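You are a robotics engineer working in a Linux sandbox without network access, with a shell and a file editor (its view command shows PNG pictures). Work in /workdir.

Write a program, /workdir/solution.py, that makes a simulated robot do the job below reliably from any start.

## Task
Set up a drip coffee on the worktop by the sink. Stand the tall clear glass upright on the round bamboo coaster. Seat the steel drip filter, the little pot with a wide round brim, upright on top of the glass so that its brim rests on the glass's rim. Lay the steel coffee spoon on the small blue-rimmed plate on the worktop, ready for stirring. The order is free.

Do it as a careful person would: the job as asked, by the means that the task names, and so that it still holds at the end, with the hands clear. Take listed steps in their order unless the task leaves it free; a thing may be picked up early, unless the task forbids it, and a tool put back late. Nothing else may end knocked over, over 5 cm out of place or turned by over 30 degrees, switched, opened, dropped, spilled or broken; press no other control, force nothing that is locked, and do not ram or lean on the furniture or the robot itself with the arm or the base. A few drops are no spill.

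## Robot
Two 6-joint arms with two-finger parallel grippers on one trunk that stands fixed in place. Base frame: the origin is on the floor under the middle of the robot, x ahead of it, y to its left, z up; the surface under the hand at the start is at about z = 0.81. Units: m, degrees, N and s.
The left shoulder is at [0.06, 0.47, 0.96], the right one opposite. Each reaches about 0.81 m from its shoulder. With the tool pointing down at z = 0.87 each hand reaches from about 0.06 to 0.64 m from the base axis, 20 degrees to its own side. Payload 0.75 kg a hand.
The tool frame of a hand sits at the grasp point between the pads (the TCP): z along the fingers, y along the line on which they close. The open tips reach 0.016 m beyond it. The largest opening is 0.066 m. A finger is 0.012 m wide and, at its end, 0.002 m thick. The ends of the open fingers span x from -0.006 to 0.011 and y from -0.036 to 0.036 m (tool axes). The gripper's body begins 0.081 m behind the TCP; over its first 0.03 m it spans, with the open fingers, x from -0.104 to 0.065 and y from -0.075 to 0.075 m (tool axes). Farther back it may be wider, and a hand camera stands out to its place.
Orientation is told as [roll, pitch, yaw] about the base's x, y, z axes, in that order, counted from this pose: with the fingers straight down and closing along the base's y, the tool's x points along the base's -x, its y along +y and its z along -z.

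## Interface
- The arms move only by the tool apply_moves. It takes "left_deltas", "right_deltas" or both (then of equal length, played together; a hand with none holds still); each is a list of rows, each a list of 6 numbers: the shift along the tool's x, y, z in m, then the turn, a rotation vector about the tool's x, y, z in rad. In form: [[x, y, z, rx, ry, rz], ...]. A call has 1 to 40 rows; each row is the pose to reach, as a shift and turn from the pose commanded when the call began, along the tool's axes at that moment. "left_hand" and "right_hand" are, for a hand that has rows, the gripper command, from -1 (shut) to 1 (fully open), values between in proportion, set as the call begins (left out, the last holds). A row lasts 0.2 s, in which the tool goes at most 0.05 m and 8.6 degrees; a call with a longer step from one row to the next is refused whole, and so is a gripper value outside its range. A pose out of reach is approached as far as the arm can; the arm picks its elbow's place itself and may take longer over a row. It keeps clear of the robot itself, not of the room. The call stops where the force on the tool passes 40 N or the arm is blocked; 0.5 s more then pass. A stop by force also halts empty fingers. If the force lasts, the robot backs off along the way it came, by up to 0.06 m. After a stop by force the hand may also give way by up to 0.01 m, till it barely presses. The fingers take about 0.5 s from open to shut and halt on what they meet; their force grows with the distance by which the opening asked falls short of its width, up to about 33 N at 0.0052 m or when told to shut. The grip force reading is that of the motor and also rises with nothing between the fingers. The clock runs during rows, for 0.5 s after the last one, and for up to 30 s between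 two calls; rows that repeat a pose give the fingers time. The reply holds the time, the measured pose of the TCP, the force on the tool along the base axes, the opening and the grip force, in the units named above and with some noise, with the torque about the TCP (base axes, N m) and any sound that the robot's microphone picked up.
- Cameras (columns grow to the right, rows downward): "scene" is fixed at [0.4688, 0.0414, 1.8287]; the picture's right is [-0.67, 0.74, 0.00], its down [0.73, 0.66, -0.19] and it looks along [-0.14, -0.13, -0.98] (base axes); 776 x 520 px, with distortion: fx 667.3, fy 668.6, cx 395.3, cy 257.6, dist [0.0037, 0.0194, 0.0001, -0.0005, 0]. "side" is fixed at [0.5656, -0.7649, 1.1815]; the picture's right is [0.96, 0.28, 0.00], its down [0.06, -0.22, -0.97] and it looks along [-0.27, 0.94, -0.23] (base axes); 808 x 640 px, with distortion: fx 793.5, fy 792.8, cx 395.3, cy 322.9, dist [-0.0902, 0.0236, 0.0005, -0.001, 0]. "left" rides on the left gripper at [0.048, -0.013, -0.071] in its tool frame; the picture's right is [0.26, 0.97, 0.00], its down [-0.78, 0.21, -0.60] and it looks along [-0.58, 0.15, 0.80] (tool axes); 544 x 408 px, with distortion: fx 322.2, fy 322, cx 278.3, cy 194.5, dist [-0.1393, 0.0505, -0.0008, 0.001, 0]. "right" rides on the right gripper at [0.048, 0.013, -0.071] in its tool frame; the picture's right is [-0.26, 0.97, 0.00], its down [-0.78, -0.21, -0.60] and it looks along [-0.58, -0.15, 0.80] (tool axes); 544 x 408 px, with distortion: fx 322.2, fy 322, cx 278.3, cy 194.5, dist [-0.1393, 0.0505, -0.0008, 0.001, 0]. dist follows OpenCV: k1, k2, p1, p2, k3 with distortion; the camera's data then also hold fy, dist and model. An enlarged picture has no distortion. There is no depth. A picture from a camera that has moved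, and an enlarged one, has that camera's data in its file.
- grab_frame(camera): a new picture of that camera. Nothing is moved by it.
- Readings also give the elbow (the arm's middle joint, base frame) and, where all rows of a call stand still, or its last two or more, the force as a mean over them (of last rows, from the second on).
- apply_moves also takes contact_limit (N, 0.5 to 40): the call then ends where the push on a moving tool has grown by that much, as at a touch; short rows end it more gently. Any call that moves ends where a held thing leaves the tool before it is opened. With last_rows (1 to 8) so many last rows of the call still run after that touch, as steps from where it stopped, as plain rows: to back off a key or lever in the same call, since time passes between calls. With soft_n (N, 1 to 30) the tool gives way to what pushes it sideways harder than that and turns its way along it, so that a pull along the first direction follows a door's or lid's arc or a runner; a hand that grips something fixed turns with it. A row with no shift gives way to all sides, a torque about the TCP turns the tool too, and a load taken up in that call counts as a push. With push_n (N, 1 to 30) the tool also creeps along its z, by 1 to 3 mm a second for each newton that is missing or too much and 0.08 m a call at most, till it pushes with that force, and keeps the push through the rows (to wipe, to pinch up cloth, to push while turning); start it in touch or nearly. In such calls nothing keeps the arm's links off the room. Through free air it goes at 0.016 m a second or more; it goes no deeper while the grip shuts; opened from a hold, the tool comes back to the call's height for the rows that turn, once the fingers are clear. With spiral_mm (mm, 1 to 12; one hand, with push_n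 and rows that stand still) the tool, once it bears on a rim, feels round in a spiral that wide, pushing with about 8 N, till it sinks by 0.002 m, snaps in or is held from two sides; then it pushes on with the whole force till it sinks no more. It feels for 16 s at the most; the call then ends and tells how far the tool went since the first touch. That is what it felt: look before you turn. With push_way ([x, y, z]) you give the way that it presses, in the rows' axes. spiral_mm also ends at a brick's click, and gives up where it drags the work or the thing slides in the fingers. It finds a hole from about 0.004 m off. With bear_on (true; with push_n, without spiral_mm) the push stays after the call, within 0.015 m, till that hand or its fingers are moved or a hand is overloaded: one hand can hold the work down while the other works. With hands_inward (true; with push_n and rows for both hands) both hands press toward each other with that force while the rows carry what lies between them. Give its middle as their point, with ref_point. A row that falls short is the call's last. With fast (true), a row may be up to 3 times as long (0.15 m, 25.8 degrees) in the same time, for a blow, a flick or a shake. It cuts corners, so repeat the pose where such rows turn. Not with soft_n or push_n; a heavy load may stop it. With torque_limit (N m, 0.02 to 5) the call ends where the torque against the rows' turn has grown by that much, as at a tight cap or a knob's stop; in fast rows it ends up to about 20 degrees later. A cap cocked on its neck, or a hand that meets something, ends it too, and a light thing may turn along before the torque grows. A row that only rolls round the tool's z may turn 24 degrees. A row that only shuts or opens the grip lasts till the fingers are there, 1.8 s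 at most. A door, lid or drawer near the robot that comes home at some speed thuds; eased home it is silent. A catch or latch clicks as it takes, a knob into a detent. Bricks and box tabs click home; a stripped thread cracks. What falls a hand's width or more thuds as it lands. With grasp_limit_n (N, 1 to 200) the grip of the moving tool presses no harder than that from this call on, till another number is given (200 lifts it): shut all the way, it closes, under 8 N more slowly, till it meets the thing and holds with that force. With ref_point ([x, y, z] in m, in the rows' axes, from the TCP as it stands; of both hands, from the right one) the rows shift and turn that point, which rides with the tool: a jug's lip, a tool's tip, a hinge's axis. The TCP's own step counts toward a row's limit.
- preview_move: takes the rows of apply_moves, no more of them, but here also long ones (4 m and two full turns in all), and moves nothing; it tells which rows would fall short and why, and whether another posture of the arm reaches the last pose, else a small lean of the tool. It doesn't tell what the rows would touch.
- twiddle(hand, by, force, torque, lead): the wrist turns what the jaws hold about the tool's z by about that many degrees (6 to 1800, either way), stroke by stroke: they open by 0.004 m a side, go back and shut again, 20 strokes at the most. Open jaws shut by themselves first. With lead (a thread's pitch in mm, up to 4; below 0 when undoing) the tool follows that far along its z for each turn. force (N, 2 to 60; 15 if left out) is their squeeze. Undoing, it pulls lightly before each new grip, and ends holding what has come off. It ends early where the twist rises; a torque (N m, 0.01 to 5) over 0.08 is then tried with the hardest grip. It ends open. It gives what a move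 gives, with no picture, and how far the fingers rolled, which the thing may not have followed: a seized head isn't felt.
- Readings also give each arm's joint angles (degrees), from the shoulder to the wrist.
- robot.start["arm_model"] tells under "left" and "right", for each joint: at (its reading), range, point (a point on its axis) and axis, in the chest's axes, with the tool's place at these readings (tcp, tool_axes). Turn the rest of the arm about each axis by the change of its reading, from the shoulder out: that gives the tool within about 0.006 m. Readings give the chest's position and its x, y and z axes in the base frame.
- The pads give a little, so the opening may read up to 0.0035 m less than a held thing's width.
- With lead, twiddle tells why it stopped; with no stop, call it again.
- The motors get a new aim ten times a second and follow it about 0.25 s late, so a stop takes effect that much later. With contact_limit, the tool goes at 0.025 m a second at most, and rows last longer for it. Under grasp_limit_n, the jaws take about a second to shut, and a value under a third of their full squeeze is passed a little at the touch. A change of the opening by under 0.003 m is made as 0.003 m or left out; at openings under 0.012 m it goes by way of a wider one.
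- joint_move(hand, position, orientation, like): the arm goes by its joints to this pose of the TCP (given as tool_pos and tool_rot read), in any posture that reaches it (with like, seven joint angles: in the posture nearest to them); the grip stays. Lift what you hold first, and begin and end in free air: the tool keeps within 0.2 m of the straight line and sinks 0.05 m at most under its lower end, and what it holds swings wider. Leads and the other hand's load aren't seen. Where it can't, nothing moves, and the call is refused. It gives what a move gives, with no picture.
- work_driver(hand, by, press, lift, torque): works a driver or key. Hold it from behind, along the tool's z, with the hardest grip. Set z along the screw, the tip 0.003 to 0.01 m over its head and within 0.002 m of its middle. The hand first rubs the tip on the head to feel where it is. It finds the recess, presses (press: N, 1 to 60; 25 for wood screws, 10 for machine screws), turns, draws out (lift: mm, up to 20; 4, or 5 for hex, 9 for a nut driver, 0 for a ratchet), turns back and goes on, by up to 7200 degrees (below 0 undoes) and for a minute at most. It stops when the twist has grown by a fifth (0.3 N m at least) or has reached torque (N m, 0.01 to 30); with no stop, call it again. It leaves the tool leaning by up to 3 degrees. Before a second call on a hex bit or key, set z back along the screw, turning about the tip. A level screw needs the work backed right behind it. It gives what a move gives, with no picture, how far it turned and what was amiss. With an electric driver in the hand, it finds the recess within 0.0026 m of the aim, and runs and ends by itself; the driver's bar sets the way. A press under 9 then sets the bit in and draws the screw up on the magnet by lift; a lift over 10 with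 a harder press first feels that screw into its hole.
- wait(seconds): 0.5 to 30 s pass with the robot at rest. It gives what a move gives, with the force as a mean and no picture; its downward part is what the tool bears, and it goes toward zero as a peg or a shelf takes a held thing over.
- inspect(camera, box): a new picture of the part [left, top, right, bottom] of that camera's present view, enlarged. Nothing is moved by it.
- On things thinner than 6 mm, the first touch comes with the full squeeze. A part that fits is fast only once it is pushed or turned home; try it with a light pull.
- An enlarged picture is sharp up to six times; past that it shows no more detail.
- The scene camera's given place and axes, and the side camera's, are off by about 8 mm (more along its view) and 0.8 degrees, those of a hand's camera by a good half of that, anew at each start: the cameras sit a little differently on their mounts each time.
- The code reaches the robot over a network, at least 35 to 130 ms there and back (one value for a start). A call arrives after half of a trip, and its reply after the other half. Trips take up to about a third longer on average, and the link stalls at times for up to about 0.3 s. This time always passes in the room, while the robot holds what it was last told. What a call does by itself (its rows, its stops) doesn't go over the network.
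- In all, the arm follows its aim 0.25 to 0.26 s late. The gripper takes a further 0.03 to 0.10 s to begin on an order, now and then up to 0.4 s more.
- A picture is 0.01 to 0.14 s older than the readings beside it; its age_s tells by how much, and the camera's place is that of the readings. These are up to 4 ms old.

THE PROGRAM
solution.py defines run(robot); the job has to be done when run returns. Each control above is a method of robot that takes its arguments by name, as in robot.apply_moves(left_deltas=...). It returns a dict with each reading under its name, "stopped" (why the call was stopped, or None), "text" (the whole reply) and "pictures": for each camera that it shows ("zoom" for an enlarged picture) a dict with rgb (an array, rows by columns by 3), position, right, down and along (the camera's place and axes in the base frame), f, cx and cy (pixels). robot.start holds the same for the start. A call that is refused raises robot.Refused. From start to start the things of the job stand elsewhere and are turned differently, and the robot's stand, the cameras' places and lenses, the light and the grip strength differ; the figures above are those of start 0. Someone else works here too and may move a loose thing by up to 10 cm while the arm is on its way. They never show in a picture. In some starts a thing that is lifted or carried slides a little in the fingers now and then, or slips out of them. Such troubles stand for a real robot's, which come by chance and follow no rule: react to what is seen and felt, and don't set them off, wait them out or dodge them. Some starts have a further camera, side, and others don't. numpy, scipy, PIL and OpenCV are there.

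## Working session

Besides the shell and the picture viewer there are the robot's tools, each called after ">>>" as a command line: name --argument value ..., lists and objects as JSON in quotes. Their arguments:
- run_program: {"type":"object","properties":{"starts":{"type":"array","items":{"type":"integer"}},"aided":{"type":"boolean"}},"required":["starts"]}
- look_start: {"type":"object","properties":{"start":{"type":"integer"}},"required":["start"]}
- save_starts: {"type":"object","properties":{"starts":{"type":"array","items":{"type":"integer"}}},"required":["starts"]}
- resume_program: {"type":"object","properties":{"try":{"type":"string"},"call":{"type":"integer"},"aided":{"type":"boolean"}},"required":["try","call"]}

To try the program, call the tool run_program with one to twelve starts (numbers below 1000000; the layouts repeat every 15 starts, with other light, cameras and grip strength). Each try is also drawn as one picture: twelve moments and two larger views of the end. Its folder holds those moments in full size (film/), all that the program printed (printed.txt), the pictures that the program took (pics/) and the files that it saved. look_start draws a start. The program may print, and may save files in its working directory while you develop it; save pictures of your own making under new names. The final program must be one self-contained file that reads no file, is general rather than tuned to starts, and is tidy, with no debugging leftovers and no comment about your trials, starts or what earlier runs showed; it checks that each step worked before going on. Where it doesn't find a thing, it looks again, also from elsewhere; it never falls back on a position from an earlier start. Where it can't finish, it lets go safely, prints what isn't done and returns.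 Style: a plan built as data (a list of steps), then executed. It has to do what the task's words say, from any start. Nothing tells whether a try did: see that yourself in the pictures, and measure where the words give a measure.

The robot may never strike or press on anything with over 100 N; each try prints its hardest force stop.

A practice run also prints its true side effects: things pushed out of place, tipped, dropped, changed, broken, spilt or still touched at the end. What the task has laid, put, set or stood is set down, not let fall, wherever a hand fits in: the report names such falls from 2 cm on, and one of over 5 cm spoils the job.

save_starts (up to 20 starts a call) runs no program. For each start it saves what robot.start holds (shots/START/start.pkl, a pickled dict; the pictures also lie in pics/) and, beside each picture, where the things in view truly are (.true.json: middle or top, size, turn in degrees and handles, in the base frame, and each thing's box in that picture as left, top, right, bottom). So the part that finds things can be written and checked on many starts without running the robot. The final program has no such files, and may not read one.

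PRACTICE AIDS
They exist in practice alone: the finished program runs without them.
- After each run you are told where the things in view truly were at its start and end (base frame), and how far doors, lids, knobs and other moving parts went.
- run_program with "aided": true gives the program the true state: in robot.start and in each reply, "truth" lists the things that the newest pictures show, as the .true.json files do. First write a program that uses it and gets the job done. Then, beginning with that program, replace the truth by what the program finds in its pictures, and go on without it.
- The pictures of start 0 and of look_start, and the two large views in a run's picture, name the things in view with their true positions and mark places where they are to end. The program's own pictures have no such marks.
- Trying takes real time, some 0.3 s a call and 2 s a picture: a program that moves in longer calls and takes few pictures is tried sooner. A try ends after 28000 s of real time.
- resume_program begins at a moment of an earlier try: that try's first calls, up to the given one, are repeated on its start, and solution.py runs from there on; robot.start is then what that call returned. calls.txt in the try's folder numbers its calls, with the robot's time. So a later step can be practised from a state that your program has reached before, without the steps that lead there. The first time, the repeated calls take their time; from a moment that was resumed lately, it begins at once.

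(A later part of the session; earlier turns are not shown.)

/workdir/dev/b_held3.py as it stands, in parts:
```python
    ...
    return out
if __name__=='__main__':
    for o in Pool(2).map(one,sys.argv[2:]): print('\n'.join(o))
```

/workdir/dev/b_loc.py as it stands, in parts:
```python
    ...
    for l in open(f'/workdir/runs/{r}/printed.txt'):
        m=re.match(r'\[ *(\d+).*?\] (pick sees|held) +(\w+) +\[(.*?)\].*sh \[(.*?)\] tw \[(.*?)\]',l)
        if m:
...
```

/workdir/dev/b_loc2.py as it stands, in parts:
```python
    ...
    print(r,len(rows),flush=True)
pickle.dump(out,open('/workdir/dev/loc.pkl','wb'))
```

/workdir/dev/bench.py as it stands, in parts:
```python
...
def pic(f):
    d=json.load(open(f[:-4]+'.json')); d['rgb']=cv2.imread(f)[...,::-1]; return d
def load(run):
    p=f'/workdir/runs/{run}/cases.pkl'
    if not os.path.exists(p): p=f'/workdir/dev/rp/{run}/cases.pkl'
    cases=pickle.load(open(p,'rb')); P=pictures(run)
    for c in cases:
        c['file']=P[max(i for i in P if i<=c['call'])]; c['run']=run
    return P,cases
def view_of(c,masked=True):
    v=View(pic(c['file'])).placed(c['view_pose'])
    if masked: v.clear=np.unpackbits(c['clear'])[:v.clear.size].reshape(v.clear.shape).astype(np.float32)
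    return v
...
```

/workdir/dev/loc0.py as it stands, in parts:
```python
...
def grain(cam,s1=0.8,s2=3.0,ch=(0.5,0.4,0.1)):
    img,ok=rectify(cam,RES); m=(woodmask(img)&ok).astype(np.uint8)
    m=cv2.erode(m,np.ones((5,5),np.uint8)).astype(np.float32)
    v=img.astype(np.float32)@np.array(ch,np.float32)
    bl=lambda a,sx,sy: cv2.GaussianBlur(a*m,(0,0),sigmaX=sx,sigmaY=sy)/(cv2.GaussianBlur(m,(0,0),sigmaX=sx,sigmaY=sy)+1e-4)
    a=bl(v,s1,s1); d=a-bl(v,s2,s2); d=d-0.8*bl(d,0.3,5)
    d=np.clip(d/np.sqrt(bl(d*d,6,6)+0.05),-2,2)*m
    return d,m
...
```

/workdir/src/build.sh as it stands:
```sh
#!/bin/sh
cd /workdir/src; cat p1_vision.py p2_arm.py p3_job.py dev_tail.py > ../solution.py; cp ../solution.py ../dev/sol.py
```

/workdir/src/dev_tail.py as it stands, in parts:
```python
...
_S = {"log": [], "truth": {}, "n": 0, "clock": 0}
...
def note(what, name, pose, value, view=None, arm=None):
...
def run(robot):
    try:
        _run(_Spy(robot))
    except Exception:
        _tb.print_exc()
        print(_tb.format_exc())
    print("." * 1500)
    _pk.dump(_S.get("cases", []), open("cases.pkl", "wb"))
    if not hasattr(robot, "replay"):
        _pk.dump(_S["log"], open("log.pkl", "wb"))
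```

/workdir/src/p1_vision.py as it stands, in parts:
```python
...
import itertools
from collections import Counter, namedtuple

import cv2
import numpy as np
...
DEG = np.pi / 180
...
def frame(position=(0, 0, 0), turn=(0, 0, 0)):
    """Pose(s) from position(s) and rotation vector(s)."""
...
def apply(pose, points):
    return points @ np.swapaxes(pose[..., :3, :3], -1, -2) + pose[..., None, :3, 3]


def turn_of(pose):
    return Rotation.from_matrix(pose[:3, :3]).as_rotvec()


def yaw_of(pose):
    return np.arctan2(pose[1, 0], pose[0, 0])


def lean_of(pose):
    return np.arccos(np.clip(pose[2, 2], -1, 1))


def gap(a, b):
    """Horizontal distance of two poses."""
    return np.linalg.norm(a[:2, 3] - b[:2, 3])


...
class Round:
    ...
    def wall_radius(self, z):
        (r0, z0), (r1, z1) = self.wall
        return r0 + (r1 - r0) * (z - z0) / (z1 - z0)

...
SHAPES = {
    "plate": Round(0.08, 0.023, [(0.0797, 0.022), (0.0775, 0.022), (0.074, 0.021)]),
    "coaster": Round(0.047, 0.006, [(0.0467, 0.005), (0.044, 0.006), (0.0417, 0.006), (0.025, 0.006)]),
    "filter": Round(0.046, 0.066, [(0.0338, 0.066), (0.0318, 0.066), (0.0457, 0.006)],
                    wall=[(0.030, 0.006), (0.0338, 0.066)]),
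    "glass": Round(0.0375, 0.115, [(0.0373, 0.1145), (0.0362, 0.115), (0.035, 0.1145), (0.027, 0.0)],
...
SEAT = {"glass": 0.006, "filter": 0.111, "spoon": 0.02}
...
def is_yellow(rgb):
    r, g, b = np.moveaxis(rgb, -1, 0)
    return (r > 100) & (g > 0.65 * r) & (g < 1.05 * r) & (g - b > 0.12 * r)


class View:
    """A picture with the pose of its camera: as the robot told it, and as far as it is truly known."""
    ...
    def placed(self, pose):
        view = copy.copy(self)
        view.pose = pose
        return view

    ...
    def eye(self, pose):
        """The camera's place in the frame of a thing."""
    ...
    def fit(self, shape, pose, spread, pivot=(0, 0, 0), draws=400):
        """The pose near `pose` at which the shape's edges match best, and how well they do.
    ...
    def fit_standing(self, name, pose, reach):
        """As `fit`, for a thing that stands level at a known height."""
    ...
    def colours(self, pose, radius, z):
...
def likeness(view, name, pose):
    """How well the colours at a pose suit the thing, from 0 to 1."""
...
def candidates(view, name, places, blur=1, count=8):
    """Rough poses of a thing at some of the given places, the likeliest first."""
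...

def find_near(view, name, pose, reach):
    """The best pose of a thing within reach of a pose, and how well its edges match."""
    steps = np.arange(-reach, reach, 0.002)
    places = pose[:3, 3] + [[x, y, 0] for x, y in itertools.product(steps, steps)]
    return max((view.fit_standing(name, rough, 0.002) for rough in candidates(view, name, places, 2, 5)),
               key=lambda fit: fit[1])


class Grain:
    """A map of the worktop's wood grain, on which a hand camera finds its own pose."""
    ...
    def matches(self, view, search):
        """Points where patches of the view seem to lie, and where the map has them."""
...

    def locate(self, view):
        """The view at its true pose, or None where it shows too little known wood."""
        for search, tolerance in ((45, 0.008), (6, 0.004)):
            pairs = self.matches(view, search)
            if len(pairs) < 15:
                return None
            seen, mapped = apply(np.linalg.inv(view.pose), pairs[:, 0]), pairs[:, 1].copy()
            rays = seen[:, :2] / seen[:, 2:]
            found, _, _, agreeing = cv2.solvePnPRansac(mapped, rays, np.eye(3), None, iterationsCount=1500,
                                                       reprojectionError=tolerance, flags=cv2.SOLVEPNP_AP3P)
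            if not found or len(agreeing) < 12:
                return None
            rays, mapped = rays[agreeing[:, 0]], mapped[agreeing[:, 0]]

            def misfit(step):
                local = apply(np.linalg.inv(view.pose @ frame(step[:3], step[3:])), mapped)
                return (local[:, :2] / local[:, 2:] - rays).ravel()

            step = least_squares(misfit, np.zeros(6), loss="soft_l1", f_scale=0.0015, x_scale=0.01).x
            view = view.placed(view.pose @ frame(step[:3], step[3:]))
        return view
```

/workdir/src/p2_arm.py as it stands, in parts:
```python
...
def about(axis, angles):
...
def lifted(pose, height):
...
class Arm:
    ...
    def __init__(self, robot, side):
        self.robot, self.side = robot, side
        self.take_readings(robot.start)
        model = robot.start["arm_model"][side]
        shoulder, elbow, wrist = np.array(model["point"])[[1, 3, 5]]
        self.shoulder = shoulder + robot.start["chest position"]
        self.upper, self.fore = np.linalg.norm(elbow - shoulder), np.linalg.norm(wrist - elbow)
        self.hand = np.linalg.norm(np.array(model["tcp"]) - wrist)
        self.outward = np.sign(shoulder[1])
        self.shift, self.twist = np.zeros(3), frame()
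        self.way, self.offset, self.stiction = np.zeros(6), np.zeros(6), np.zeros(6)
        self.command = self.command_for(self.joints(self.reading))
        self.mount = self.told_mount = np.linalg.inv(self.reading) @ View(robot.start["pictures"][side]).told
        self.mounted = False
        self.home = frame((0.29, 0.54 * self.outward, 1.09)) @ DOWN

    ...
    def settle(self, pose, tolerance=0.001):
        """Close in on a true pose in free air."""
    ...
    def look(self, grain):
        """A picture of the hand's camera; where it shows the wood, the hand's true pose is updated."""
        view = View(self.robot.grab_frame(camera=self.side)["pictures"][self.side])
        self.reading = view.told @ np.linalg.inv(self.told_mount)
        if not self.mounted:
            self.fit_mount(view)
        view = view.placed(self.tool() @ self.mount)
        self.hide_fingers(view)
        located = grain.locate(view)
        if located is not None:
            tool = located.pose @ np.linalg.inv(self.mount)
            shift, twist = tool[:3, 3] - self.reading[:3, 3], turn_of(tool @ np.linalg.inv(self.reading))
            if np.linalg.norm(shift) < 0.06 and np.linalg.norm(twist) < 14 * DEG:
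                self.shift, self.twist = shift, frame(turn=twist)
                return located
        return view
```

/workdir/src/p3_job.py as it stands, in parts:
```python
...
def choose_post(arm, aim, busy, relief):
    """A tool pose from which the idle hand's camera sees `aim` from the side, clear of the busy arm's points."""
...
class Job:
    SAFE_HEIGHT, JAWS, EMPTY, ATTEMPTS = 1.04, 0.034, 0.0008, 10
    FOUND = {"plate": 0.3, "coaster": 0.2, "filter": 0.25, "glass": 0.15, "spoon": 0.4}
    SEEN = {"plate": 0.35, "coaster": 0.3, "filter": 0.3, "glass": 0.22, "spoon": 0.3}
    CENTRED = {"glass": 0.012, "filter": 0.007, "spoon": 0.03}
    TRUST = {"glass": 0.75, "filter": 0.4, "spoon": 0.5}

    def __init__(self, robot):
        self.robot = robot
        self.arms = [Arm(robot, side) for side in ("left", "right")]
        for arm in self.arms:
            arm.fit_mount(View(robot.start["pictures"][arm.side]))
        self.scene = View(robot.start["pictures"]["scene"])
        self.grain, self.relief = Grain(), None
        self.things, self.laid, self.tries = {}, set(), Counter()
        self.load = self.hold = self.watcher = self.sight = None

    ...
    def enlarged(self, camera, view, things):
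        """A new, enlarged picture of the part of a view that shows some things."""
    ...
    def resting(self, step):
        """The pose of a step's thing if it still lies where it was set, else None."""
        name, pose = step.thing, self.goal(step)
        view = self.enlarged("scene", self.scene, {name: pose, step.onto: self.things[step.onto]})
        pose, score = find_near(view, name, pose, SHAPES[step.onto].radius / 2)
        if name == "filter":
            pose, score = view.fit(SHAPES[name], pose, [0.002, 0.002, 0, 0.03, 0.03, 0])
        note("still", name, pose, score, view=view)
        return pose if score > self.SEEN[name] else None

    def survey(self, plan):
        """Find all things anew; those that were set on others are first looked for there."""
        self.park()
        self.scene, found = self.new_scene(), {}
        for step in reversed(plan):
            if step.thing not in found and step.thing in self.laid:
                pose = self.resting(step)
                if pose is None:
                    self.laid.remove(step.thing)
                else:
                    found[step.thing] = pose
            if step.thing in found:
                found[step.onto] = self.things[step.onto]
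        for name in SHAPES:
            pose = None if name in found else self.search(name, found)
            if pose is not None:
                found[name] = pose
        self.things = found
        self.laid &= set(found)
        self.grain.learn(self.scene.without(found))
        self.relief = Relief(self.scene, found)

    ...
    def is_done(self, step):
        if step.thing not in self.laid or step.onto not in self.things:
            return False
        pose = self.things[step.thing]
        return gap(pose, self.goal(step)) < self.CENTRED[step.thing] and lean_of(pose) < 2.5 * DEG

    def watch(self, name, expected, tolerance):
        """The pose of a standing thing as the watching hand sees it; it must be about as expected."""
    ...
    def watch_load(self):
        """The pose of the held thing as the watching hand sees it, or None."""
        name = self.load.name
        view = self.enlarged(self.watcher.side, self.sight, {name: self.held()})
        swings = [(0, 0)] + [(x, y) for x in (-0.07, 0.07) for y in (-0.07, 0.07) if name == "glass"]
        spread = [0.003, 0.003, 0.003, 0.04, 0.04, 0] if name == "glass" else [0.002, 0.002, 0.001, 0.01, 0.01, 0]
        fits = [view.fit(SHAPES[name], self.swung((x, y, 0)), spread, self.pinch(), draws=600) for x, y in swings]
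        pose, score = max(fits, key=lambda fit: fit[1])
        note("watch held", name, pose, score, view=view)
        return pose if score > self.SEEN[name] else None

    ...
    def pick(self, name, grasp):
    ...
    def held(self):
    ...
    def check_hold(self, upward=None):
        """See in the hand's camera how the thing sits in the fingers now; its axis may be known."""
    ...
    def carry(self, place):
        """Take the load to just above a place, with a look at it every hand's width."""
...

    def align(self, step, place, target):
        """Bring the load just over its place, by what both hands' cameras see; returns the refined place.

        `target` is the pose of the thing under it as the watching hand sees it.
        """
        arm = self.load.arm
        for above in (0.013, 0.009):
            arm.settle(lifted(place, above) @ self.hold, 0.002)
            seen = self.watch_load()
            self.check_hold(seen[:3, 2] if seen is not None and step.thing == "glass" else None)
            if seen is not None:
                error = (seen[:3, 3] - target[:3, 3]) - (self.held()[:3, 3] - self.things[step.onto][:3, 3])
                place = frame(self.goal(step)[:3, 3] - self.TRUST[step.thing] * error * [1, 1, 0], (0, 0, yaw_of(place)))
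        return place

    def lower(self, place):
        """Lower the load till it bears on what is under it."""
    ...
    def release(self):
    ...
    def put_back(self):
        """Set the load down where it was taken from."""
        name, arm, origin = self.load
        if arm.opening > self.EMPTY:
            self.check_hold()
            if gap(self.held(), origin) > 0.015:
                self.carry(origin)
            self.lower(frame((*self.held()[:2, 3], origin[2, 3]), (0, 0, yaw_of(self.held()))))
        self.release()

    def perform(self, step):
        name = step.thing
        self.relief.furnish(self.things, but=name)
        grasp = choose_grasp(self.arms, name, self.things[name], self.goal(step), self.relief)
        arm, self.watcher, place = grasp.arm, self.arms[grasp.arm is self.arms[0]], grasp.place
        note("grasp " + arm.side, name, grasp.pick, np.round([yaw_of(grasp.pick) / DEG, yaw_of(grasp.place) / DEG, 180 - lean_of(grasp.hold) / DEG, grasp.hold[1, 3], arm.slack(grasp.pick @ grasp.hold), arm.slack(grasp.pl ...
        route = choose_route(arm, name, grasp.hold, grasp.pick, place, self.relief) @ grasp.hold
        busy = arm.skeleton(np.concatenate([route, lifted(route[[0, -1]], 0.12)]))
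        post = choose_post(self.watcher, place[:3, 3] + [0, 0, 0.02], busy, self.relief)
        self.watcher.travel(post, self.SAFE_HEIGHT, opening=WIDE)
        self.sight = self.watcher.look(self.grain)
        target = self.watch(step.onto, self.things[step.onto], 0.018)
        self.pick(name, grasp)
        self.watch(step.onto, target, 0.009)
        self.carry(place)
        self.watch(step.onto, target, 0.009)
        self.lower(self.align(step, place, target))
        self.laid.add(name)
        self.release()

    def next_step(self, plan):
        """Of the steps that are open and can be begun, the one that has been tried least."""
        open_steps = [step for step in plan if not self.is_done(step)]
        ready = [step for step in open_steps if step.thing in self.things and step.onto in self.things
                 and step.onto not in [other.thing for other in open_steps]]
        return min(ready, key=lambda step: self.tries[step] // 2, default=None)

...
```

View /workdir/v/m.png

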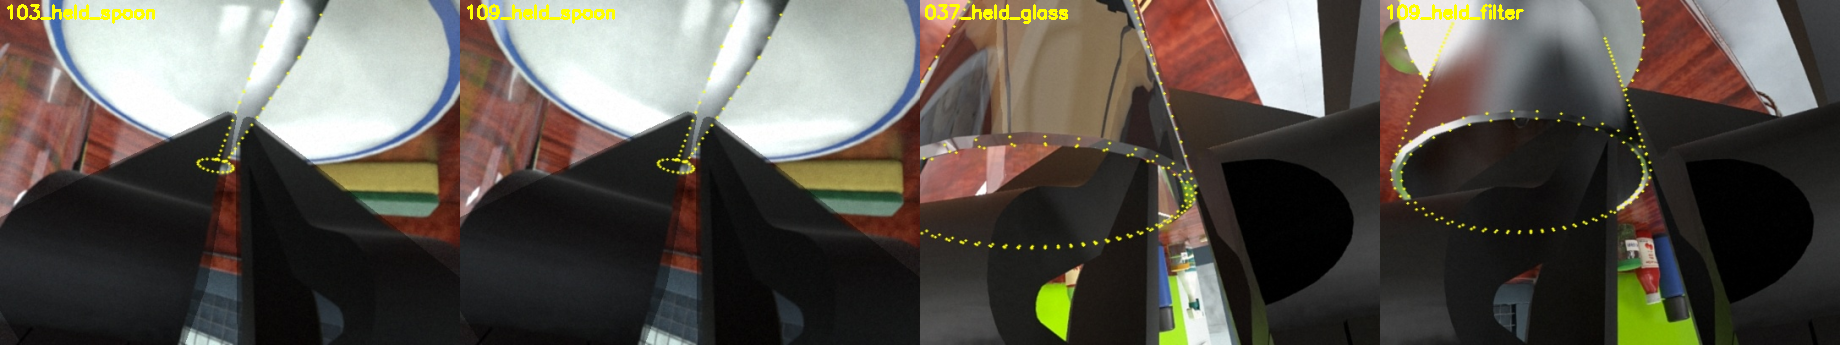

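```bash
cd /workdir && cat > dev/b_loc3.py <<'E'
from bench import *
from multiprocessing import Pool
D=pickle.load(open('/workdir/dev/loc.pkl','rb'))
def locate(self,view,leeway,W,cache):
    expected,step=view.pose,np.zeros(6)
    for search, tolerance in ((45, 0.008), (6, 0.004)):
        pairs = self.matches(view, search)
        if len(pairs) < 15: return None,0
        seen, mapped = apply(np.linalg.inv(view.pose), pairs[:, 0]), pairs[:, 1].copy()
        rays = seen[:, :2] / seen[:, 2:]
        found, _, _, agreeing = cv2.solvePnPRansac(mapped, rays, np.eye(3), None, iterationsCount=1500,reprojectionError=tolerance, flags=cv2.SOLVEPNP_AP3P)
        if not found or len(agreeing) < 12: return None,0
        rays, mapped = rays[agreeing[:, 0]], mapped[agreeing[:, 0]]
        def misfit(step):
            local = apply(np.linalg.inv(expected @ frame(step[:3], step[3:])), mapped)
            return np.r_[(local[:, :2] / local[:, 2:] - rays).ravel(), W*step/leeway]
        step = least_squares(misfit, step, loss="soft_l1", f_scale=0.0015, x_scale=0.01).x
        view = view.placed(expected @ frame(step[:3], step[3:]))
    return view,len(rays)
def one(a):
    r,W=a
    res=[]; state={}; ref=None
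    for c,told,gmap,clear in D[r]:
        g=Grain(); g.map=gmap; n=c['name']; side=c['side']
        v=View(pic(c['file'])); v.clear=np.unpackbits(clear)[:v.clear.size].reshape(v.clear.shape).astype(np.float32)
        old=c['view_pose']
        if c['what']=='pick sees' or side not in state:
            state[side]=(old[:3,3]-told[:3,3],old[:3,:3]@told[:3,:3].T,told)
            if c['truth'] is not None and c['value'] is not None and np.ravel(c['value'])[0]>0.3:
                p=c['pose']; ref=p[:3,3]+p[:3,2]*SHAPES[n].height/2-c['truth']['centre']
            continue
        sh,tw,last=state[side]
        exp=told.copy(); exp[:3,3]+=sh; exp[:3,:3]=tw@told[:3,:3]
        moved=np.linalg.norm(told[:3,3]-last[:3,3])+0.1*np.linalg.norm(turn_of(told@np.linalg.inv(last)))
        lee=np.repeat([0.001+0.025*moved,(0.3+6*moved)*DEG],3)
        loc,k=locate(g,v.placed(exp),lee,W,None)
        new=exp
        if loc is not None:
            new=loc.pose; state[side]=(new[:3,3]-told[:3,3],new[:3,:3]@told[:3,:3].T,told)
        if c['truth'] is not None and ref is not None and c['value'][0]>0.3:
            def e(p): return (p[:3,3]+p[:3,2]*SHAPES[n].height/2-c['truth']['centre']-ref)*1000
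            res.append((r,c['call'],n,k,e(c['pose']),e(new@np.linalg.inv(old)@c['pose'])))
    return res
if __name__=='__main__':
    cv2.setNumThreads(1)
    for W in map(float,sys.argv[1:]):
        with Pool(2) as p: res=sum(p.map(one,[(r,W) for r in D]),[])
        for n in ('glass','spoon','filter'):
            a=np.array([np.linalg.norm(x[4]) for x in res if x[2]==n]); b=np.array([np.linalg.norm(x[5]) for x in res if x[2]==n])
            print(W,n,len(a),'old rms %.2f max %.1f | new rms %.2f max %.1f'%(np.sqrt((a**2).mean()),a.max(),np.sqrt((b**2).mean()),b.max()))
        for x in res:
            if max(np.linalg.norm(x[4]),np.linalg.norm(x[5]))>7.5: print('    ',*x)
E
cd dev && time python b_loc3.py 0.0007 0.0015 0.003
```

```text
0.0007 glass 73 old rms 4.24 max 12.0 | new rms 4.26 max 11.8
0.0007 spoon 84 old rms 5.60 max 35.3 | new rms 4.12 max 9.4
0.0007 filter 93 old rms 2.31 max 8.0 | new rms 2.10 max 8.0
     010_start12 23 glass 156 [-0.1 -9.4 -0.8] [-0.1 -9.4 -0.9]
     010_start2 22 glass 167 [-0.1 -9.7 -1.2] [-0.1 -9.2 -1.3]
     010_start2 25 glass 282 [-0.9 -8.8 -1.6] [-0.9 -8.6 -1.7]
     010_start5 109 spoon 27 [-17.6 -28.3 -11.6] [ 3.8 -3.9 -2.9]
     010_start5 233 filter 60 [-3.3 -6.6 -3.1] [-3.3 -6.5 -3.2]
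     010_start7 49 glass 199 [ -5.3 -10.7  -0.6] [ -5.4 -10.5  -0.8]
     011_start22 27 glass 141 [ 8.   3.4 -0.3] [ 8.1  3.3 -0.3]
     011_start4 30 glass 22 [-2.5 -2.7  2.9] [ 2.9  1.7 -9.4]
     011_start4 40 glass 17 [ 5.3  1.4 -7.3] [ 3.5  1.8 -7.2]
     011_start8 84 spoon 26 [ 7.7 -1.5 -5.3] [ 7.6 -1.4 -5.2]
0.0015 glass 73 old rms 4.24 max 12.0 | new rms 4.69 max 17.6
0.0015 spoon 84 old rms 5.60 max 35.3 | new rms 4.23 max 9.4
0.0015 filter 93 old rms 2.31 max 8.0 | new rms 2.07 max 8.0
     010_start12 23 glass 156 [-0.1 -9.4 -0.8] [-0.1 -9.4 -0.9]
     010_start2 22 glass 167 [-0.1 -9.7 -1.2] [-0.1 -9.3 -1.2]
     010_start2 25 glass 282 [-0.9 -8.8 -1.6] [-0.9 -8.6 -1.7]
     010_start5 103 spoon 24 [ 2.2 -5.2 -2.2] [-1.2  8.3  1.4]
     010_start5 109 spoon 0 [-17.6 -28.3 -11.6] [-0.5  8.5  1.6]
     010_start5 233 filter 60 [-3.3 -6.6 -3.1] [-3.3 -6.5 -3.2]
     010_start7 49 glass 199 [ -5.3 -10.7  -0.6] [ -5.4 -10.5  -0.8]
     011_start22 27 glass 140 [ 8.   3.4 -0.3] [ 8.1  3.3 -0.3]
     011_start4 37 glass 18 [ 5.3 -0.6 -0.8] [ 10.2   3.2 -14. ]
     011_start4 40 glass 33 [ 5.3  1.4 -7.3] [ 5.5  1.4 -8.4]
     011_start8 84 spoon 26 [ 7.7 -1.5 -5.3] [ 7.7 -1.3 -5.3]
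0.003 glass 73 old rms 4.24 max 12.0 | new rms 4.09 max 12.1
0.003 spoon 84 old rms 5.60 max 35.3 | new rms 4.12 max 9.3
0.003 filter 93 old rms 2.31 max 8.0 | new rms 2.06 max 8.0
     010_start12 23 glass 156 [-0.1 -9.4 -0.8] [-0.1 -9.4 -0.9]
     010_start2 22 glass 183 [-0.1 -9.7 -1.2] [-0.1 -9.8 -1.1]
     010_start2 25 glass 283 [-0.9 -8.8 -1.6] [-0.9 -8.8 -1.6]
     010_start5 109 spoon 0 [-17.6 -28.3 -11.6] [ 4.6 -2.5 -2.3]
     010_start5 233 filter 64 [-3.3 -6.6 -3.1] [-3.3 -6.6 -3.1]
     010_start7 49 glass 196 [ -5.3 -10.7  -0.6] [ -5.3 -10.8  -0.5]
     011_start22 27 glass 141 [ 8.   3.4 -0.3] [ 8.1  3.3 -0.4]
     011_start4 40 glass 20 [ 5.3  1.4 -7.3] [ 2.7  1.4 -3.6]
     011_start8 84 spoon 27 [ 7.7 -1.5 -5.3] [ 7.6 -1.5 -5.2]
real	4m2.379s
user	6m45.011s
sys	0m41.284s
```

```bash
cd /workdir && cat > dev/b_neg.py <<'E'
from bench import *
runs=[r for r in sorted(os.listdir('/workdir/runs')) if r[:3] in sys.argv[1].split(',')]
def wall(v,p):
    s=SHAPES['glass']
    return [1-is_yellow(v.colours(p,s.wall_radius(z)-0.003,z)).mean() for z in (0.04,0.08,0.115)]
for r in runs:
    P,cases=load(r)
    st=[c for c in cases if c['what']=='still'][0]
    dz=st['view_pose'][2,3]-View(pic(st['file'])).told[2,3]
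    zs=[P[i] for i in sorted(P) if 'zoom' in P[i]][:2]
    th=cases[0]['things']; s=r+' '
    for f,n,o in zip(zs,('spoon','glass'),('plate','coaster')):
        v=View(pic(f)); v=v.placed(lifted(v.pose,dz))
        goal=frame(th[o][:3,3]+[0,0,SEAT[n]]); R=SHAPES[o].radius/2
        steps=np.arange(-R,R,0.002); places=goal[:3,3]+[[x,y,0] for x,y in itertools.product(steps,steps)]
        fits=[v.fit_standing(n,rough,0.002) for rough in [goal]+candidates(v,n,places,2,5)]
        if n=='spoon': s+='bare plate %.2f; '%max(f[1] for f in fits)
        else:
            p,sc=max(fits,key=lambda f:f[1]*likeness(v,n,f[0]))
            s+='bare coaster best s*l: s %.2f l %.2f; best s %.2f; '%(sc,likeness(v,n,p),max(f[1] for f in fits))
            s+='yellow r.034 bare %.2f '%is_yellow(v.colours(th[o],0.032,0.006)).mean()
    v=view_of(st); s+='with glass %.2f'%is_yellow(v.colours(st['things']['coaster'],0.032,0.006)).mean()
    print(s)
E
cd dev && python b_neg.py 010,011
```

```text
010_start12 bare plate 0.09; bare coaster best s*l: s 0.26 l 0.28; best s 0.36; yellow r.034 bare 1.00 with glass 0.54
010_start14 bare plate 0.12; bare coaster best s*l: s 0.17 l 0.19; best s 0.17; yellow r.034 bare 1.00 with glass 0.88
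010_start2 bare plate 0.11; bare coaster best s*l: s 0.24 l 0.28; best s 0.42; yellow r.034 bare 1.00 with glass 0.48
010_start3 bare plate 0.09; bare coaster best s*l: s 0.21 l 0.19; best s 0.21; yellow r.034 bare 1.00 with glass 0.77
010_start5 bare plate 0.09; bare coaster best s*l: s 0.22 l 0.50; best s 0.25; yellow r.034 bare 1.00 with glass 0.00
010_start7 bare plate 0.11; bare coaster best s*l: s 0.17 l 0.31; best s 0.18; yellow r.034 bare 1.00 with glass 0.58
011_start0 bare plate 0.10; bare coaster best s*l: s 0.24 l 0.16; best s 0.44; yellow r.034 bare 1.00 with glass 0.56
011_start10 bare plate 0.09; bare coaster best s*l: s 0.17 l 0.56; best s 0.34; yellow r.034 bare 1.00 with glass 0.21
011_start11 bare plate 0.09; bare coaster best s*l: s 0.25 l 0.53; best s 0.36; yellow r.034 bare 1.00 with glass 0.50
011_start22 bare plate 0.07; bare coaster best s*l: s 0.23 l 0.50; best s 0.43; yellow r.034 bare 1.00 with glass 0.85
011_start4 bare plate 0.10; bare coaster best s*l: s 0.12 l 0.62; best s 0.17; yellow r.034 bare 1.00 with glass 0.83
011_start6 bare plate 0.10; bare coaster best s*l: s 0.19 l 0.66; best s 0.20; yellow r.034 bare 1.00 with glass 0.52
011_start8 bare plate 0.09; bare coaster best s*l: s 0.10 l 0.44; best s 0.10; yellow r.034 bare 1.00 with glass 0.90
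011_start9 bare plate 0.11; bare coaster best s*l: s 0.23 l 0.47; best s 0.30; yellow r.034 bare 1.00 with glass 0.69
```

```bash
cd /workdir && cp src/p3_job.py src/p3_job_011.py.txt && cp src/p2_arm.py src/p2_arm_011.py.txt && cp src/p1_vision.py src/p1_vision_011.py.txt && python - <<'E'
import re
def sub(path,old,new):
    s=open(path).read(); assert s.count(old)==1,(path,old,s.count(old)); open(path,'w').write(s.replace(old,new))
p1,p2,p3='src/p1_vision.py','src/p2_arm.py','src/p3_job.py'
sub(p1,'''    def locate(self, view):
        """The view at its true pose, or None where it shows too little known wood."""
        for search''','''    def locate(self, view, leeway):
        """The view at its true pose, or None where it shows too little known wood.

        `leeway` is how far off, along and about its axes, the view's present pose may well be.
        """
        expected, step = view.pose, np.zeros(6)
        for search''')
sub(p1,'''                local = apply(np.linalg.inv(view.pose @ frame(step[:3], step[3:])), mapped)
                return (local[:, :2] / local[:, 2:] - rays).ravel()

            step = least_squares(misfit, np.zeros(6), loss="soft_l1", f_scale=0.0015, x_scale=0.01).x
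            view = view.placed(view.pose @ frame(step[:3], step[3:]))
''','''                local = apply(np.linalg.inv(expected @ frame(step[:3], step[3:])), mapped)
                return np.r_[(local[:, :2] / local[:, 2:] - rays).ravel(), 0.003 * step / leeway]

            step = least_squares(misfit, step, loss="soft_l1", f_scale=0.0015, x_scale=0.01).x
            view = view.placed(expected @ frame(step[:3], step[3:]))
''')
sub(p1,'''def find_near(view, name, pose, reach):
    """The best pose of a thing within reach of a pose, and how well its edges match."""
    steps = np.arange(-reach, reach, 0.002)
    places = pose[:3, 3] + [[x, y, 0] for x, y in itertools.product(steps, steps)]
    return max((view.fit_standing(name, rough, 0.002) for rough in candidates(view, name, places, 2, 5)),
               key=lambda fit: fit[1])
''','''def find_near(view, name, pose, reach):
    """The best pose of a thing within reach of a pose, with a measure of confidence; the pose itself is favoured."""
    steps = np.arange(-reach, reach, 0.002)
    places = pose[:3, 3] + [[x, y, 0] for x, y in itertools.product(steps, steps)]
    fits = [view.fit_standing(name, rough, 0.002) for rough in [pose, *candidates(view, name, places, 2, 5)]]
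    if name != "spoon":
        fits = [(found, score * likeness(view, name, found)) for found, score in fits]
    return max(fits, key=lambda fit: fit[1] * (2 if gap(fit[0], pose) < 0.006 and name == "glass" else 1))
''')
sub(p2,'''        self.shift, self.twist = np.zeros(3), frame()
''','''        self.shift, self.twist, self.located_at = np.zeros(3), frame(), frame()
''')
sub(p2,'''        located = grain.locate(view)
        if located is not None:
            tool = located.pose @ np.linalg.inv(self.mount)
            shift, twist = tool[:3, 3] - self.reading[:3, 3], turn_of(tool @ np.linalg.inv(self.reading))
            if np.linalg.norm(shift) < 0.06 and np.linalg.norm(twist) < 14 * DEG:
                self.shift, self.twist = shift, frame(turn=twist)
''','''        since = np.linalg.inv(self.located_at) @ self.reading
        moved = np.linalg.norm(since[:3, 3]) + 0.1 * np.linalg.norm(turn_of(since))
        located = grain.locate(view, np.repeat([0.001 + 0.025 * moved, (0.3 + 6 * moved) * DEG], 3))
        if located is not None:
            tool = located.pose @ np.linalg.inv(self.mount)
            shift, twist = tool[:3, 3] - self.reading[:3, 3], turn_of(tool @ np.linalg.inv(self.reading))
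            if np.linalg.norm(shift) < 0.06 and np.linalg.norm(twist) < 14 * DEG:
                self.shift, self.twist, self.located_at = shift, frame(turn=twist), self.reading
''')
sub(p3,'''    CENTRED = {"glass": 0.012, "filter": 0.007, "spoon": 0.03}
    TRUST = {"glass": 0.75, "filter": 0.4, "spoon": 0.5}
''','''    CENTRED = {"glass": 0.013, "filter": 0.009, "spoon": 0.035}
''')
sub(p3,"self.things, self.laid, self.tries = {}, set(), Counter()","self.things, self.laid, self.tries = {}, {}, Counter()")
sub(p3,'''        """The pose of a step's thing if it still lies where it was set, else None."""
        name, pose = step.thing, self.goal(step)
        view = self.enlarged("scene", self.scene, {name: pose, step.onto: self.things[step.onto]})
        pose, score = find_near(view, name, pose, SHAPES[step.onto].radius / 2)
        if name == "filter":
            pose, score = view.fit(SHAPES[name], pose, [0.002, 0.002, 0, 0.03, 0.03, 0])
        note("still", name, pose, score, view=view)
        return pose if score > self.SEEN[name] else None
''','''        """The pose of a step's thing if it lies about where it was to be set, else None."""
        name, pose = step.thing, self.laid[step.thing]
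        view = self.enlarged("scene", self.scene, {name: pose, step.onto: self.things[step.onto]})
        pose, confidence = find_near(view, name, pose, SHAPES[step.onto].radius / 2)
        if name == "filter":
            pose, _ = view.fit(SHAPES[name], pose, [0.002, 0.002, 0, 0.03, 0.03, 0])
        note("still", name, pose, confidence, view=view)
        return pose if confidence > min(self.FOUND[name], self.SEEN[name]) else None
''')
sub(p3,'''            if step.thing not in found and step.thing in self.laid:
                pose = self.resting(step)
                if pose is None:
                    self.laid.remove(step.thing)
                else:
                    found[step.thing] = pose
''','''            if step.thing not in found and step.thing in self.laid and step.onto in self.things:
                pose = self.resting(step)
                if pose is not None:
                    found[step.thing] = pose
''')
sub(p3,'''        self.laid &= set(found)
''','')
sub(p3,'''        if step.thing not in self.laid or step.onto not in self.things:
            return False
        pose = self.things[step.thing]
        return gap(pose, self.goal(step)) < self.CENTRED[step.thing] and lean_of(pose) < 2.5 * DEG
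''','''        if step.thing not in self.things or step.onto not in self.things:
            return False
        pose = self.things[step.thing]
        return gap(pose, self.goal(step)) < self.CENTRED[step.thing] and lean_of(pose) < 2.5 * DEG
''')
sub(p3,'''    def align(self, step, place, target):
        """Bring the load just over its place, by what both hands' cameras see; returns the refined place.

        `target` is the pose of the thing under it as the watching hand sees it.
        """
        arm = self.load.arm
        for above in (0.013, 0.009):
            arm.settle(lifted(place, above) @ self.hold, 0.002)
            seen = self.watch_load()
            self.check_hold(seen[:3, 2] if seen is not None and step.thing == "glass" else None)
            if seen is not None:
                error = (seen[:3, 3] - target[:3, 3]) - (self.held()[:3, 3] - self.things[step.onto][:3, 3])
                place = frame(self.goal(step)[:3, 3] - self.TRUST[step.thing] * error * [1, 1, 0], (0, 0, yaw_of(place)))
        return place
''','''    def align(self, place):
        """Bring the load just over its place; returns that place as the carrying hand has to aim at it.

        Across its line of sight the watching hand knows best where the load is; along it, the carrying hand.
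        """
        (name, arm, _), aim = self.load, place
        for above in (0.013, 0.009):
            arm.settle(lifted(aim, above) @ self.hold, 0.002)
            seen = self.watch_load()
            self.check_hold(seen[:3, 2] if seen is not None and name == "glass" else None)
            if seen is not None:
                error, sight = self.held()[:3, 3] - seen[:3, 3], seen[:3, 3] - self.sight.pose[:3, 3]
                aim = frame(error - 0.75 * (error @ sight) / (sight @ sight) * sight) @ place
        return aim
''')
sub(p3,'''        name, arm, origin = self.load
        if arm.opening > self.EMPTY:
            self.check_hold()
            if gap(self.held(), origin) > 0.015:
                self.carry(origin)
            self.lower(frame((*self.held()[:2, 3], origin[2, 3]), (0, 0, yaw_of(self.held()))))
        self.release()
''','''        name, arm, origin = self.load
        for _ in range(3):
            with suppress(Setback):
                self.check_hold()
                if gap(self.held(), origin) > 0.015:
                    self.carry(origin)
                self.lower(frame((*self.held()[:2, 3], origin[2, 3]), (0, 0, yaw_of(self.held()))))
                break
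        self.release()
''')
sub(p3,'''        target = self.watch(step.onto, self.things[step.onto], 0.018)
        self.pick(name, grasp)
        self.watch(step.onto, target, 0.009)
        self.carry(place)
        self.watch(step.onto, target, 0.009)
        self.lower(self.align(step, place, target))
        self.laid.add(name)
        self.release()
''','''        target = self.things[step.onto] = self.watch(step.onto, self.things[step.onto], 0.018)
        place = self.goal(step) @ about("z", yaw_of(grasp.place))
        self.pick(name, grasp)
        self.laid[name] = place
        self.watch(step.onto, target, 0.009)
        self.carry(place)
        self.watch(step.onto, target, 0.009)
        self.lower(self.align(place))
        self.release()
''')
sub(p3,'''        arm, self.watcher, place = grasp.arm, self.arms[grasp.arm is self.arms[0]], grasp.place
''','''        arm, self.watcher = grasp.arm, self.arms[grasp.arm is self.arms[0]]
''')
sub(p3,'''grasp.pick, place, self.relief) @ grasp.hold''','''grasp.pick, grasp.place, self.relief) @ grasp.hold''')
sub(p3,'''choose_post(self.watcher, place[:3, 3] + [0, 0, 0.02]''','''choose_post(self.watcher, grasp.place[:3, 3] + [0, 0, 0.02]''')
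sub(p1,"from collections import Counter, namedtuple\n","from collections import Counter, namedtuple\nfrom contextlib import suppress\n")
sub('src/dev_tail.py','''    print("." * 1500)
''','')
E
sh src/build.sh && python -c "import sys; sys.path.insert(0,'dev'); import sol" && cat dev/summ.py
```

```text
import sys,glob,re,pickle,numpy as np,os
np.set_printoptions(suppress=True,linewidth=220,precision=1)
for d in sorted(glob.glob(f'/workdir/runs/{sys.argv[1]}_start*'),key=lambda d:int(d.split('start')[1])):
    L=open(d+'/printed.txt').read().split('\n'); print('==',os.path.basename(d), 'calls',open(d+'/calls.txt').read().split('\n')[-2][:12], '|', ' '.join(l.split(':')[1] for l in L if ' on the ' in l and 'done' in l))
    for i,l in enumerate(L):
        if re.search('Setback|MOVED|!!|not to be|Error|Traceback',l):
            if 'Setback' in l and 'arm stopped' not in l: print('    ',re.sub(' +',' ',L[i-1].split('| sh')[0]))
            print('    ',l[:230])
    if not os.path.exists(d+'/cases.pkl'): continue
    C=pickle.load(open(d+'/cases.pkl','rb')); sc={}
    for c in C: sc.setdefault((c['what'],c['name']),[]).append(float(np.ravel(c['value'])[0]))
    print('     min scores',' '.join(f"{w.split()[0][:4]}-{n[:2]} {min(v):.2f}" for (w,n),v in sc.items()))
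    sl=[f"{c['name'][:2]}@{c['call']}:{c['value'][2]*1000:.0f}" for c in C if c['what']=='held' and abs(c['value'][2])>0.004]
    if sl: print('     slides',sl)
    if os.path.exists(d+'/log.pkl'):
        log=pickle.load(open(d+'/log.pkl','rb')); N={'tall glass':'glass','bamboo coaster':'coaster','drip coffee filter':'filter','coffee spoon':'spoon','small plate':'plate'}
        T={}; at={}
        for i,(n,k,r) in enumerate(log):
            for t in r.get('truth',[]):
                if t['name'] in N and t['centre'][1]>-0.45: T[N[t['name']]]=t
            at[i]=dict(T)
        o=[]
        for l in L:
            m=re.match(r'\[ *(\d+) .*\] down +(\w+)',l)
            if m and 'v=0.001' in l and at[int(m[1])]:
                t=at[int(m[1])-1]; t1=at[int(m[1])]; n=m[2]; u={'glass':'coaster','filter':'glass','spoon':'plate'}[n]
                if u in t: o.append(f"{n[:2]} pre {(np.subtract(t[n]['centre'],t[u]['centre'])*1000)[:2]} t{t[n]['tilt']} down {(np.subtract(t1[n]['centre'],t1[u]['centre'])*1000)} t{t1[n]['tilt']}")
        print('     '+' | '.join(o))
        F=max(np.linalg.norm(r[s+'_ft_force']) for n,k,r in log if n=='apply_moves' for s in('left','right')); print('     max end force %.0f'%F)
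```

```bash
cd /workdir && python - <<'E'
def sub(path,old,new):
    s=open(path).read(); assert s.count(old)==1,(path,old,s.count(old)); open(path,'w').write(s.replace(old,new))
p1,p2,p3='src/p1_vision.py','src/p2_arm.py','src/p3_job.py'
sub(p1,'''    """The best pose of a thing within reach of a pose, with a measure of confidence; the pose itself is favoured."""
''','''    """The best pose of a thing on another, within reach of a pose, with a measure of confidence.

    The coaster's rings look much like the rim of the glass, so for the glass the given pose is favoured.
    """
''')
sub(p1,'''(2 if gap(fit[0], pose) < 0.006 and name == "glass" else 1))''','''(2 if name == "glass" and gap(fit[0], pose) < 0.007 else 1))''')
sub(p3,'CENTRED = {"glass": 0.013,','CENTRED = {"glass": 0.015,')
sub(p3,"[0.002, 0.002, 0.001, 0.01, 0.01, 0]","[0.002, 0.002, 0.002, 0.01, 0.01, 0]")
sub(p3,'''        ready = [step for step in open_steps if step.thing in self.things and step.onto in self.things
                 and step.onto not in [other.thing for other in open_steps]]
''','''        unplaced = {step.thing for step in open_steps}
        covered = {step.onto for step in plan if step not in open_steps}
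        ready = [step for step in open_steps if {step.thing, step.onto} <= set(self.things)
                 and step.onto not in unplaced and step.thing not in covered]
''')
sub('src/dev_tail.py','''    if not hasattr(robot, "replay"):
        _pk.dump(_S["log"], open("log.pkl", "wb"))
''','')
s=open('dev/summ.py').read()
s=s[:s.index("    if os.path.exists(d+'/log.pkl')")]
s+='''    T=[l for l in L if l.startswith('PLACED')]
    if T: print('     '+' | '.join(l[7:] for l in T))
'''
open('dev/summ.py','w').write(s)
sub('src/dev_tail.py','''    print(s)
''','''    print(s)
    u = {"glass": "coaster", "filter": "glass", "spoon": "plate"}.get(name)
    if what in ("down", "still") and t is not None and u in _S["truth"] and (what, name) != _S.get("last") and (what == "down" or _S.get("last") == ("down", name)):
        print("PLACED", what, name[:2], np.round(np.subtract(t["centre"], _S["truth"][u][0]["centre"]) * 1000).astype(int), "t%d" % t["tilt"])
        _S["last"] = (what, name)
''')
E
sh src/build.sh && python -c "import sys; sys.path.insert(0,'dev'); import sol"; rm dev/loc.pkl
```

```text
(no output)
```

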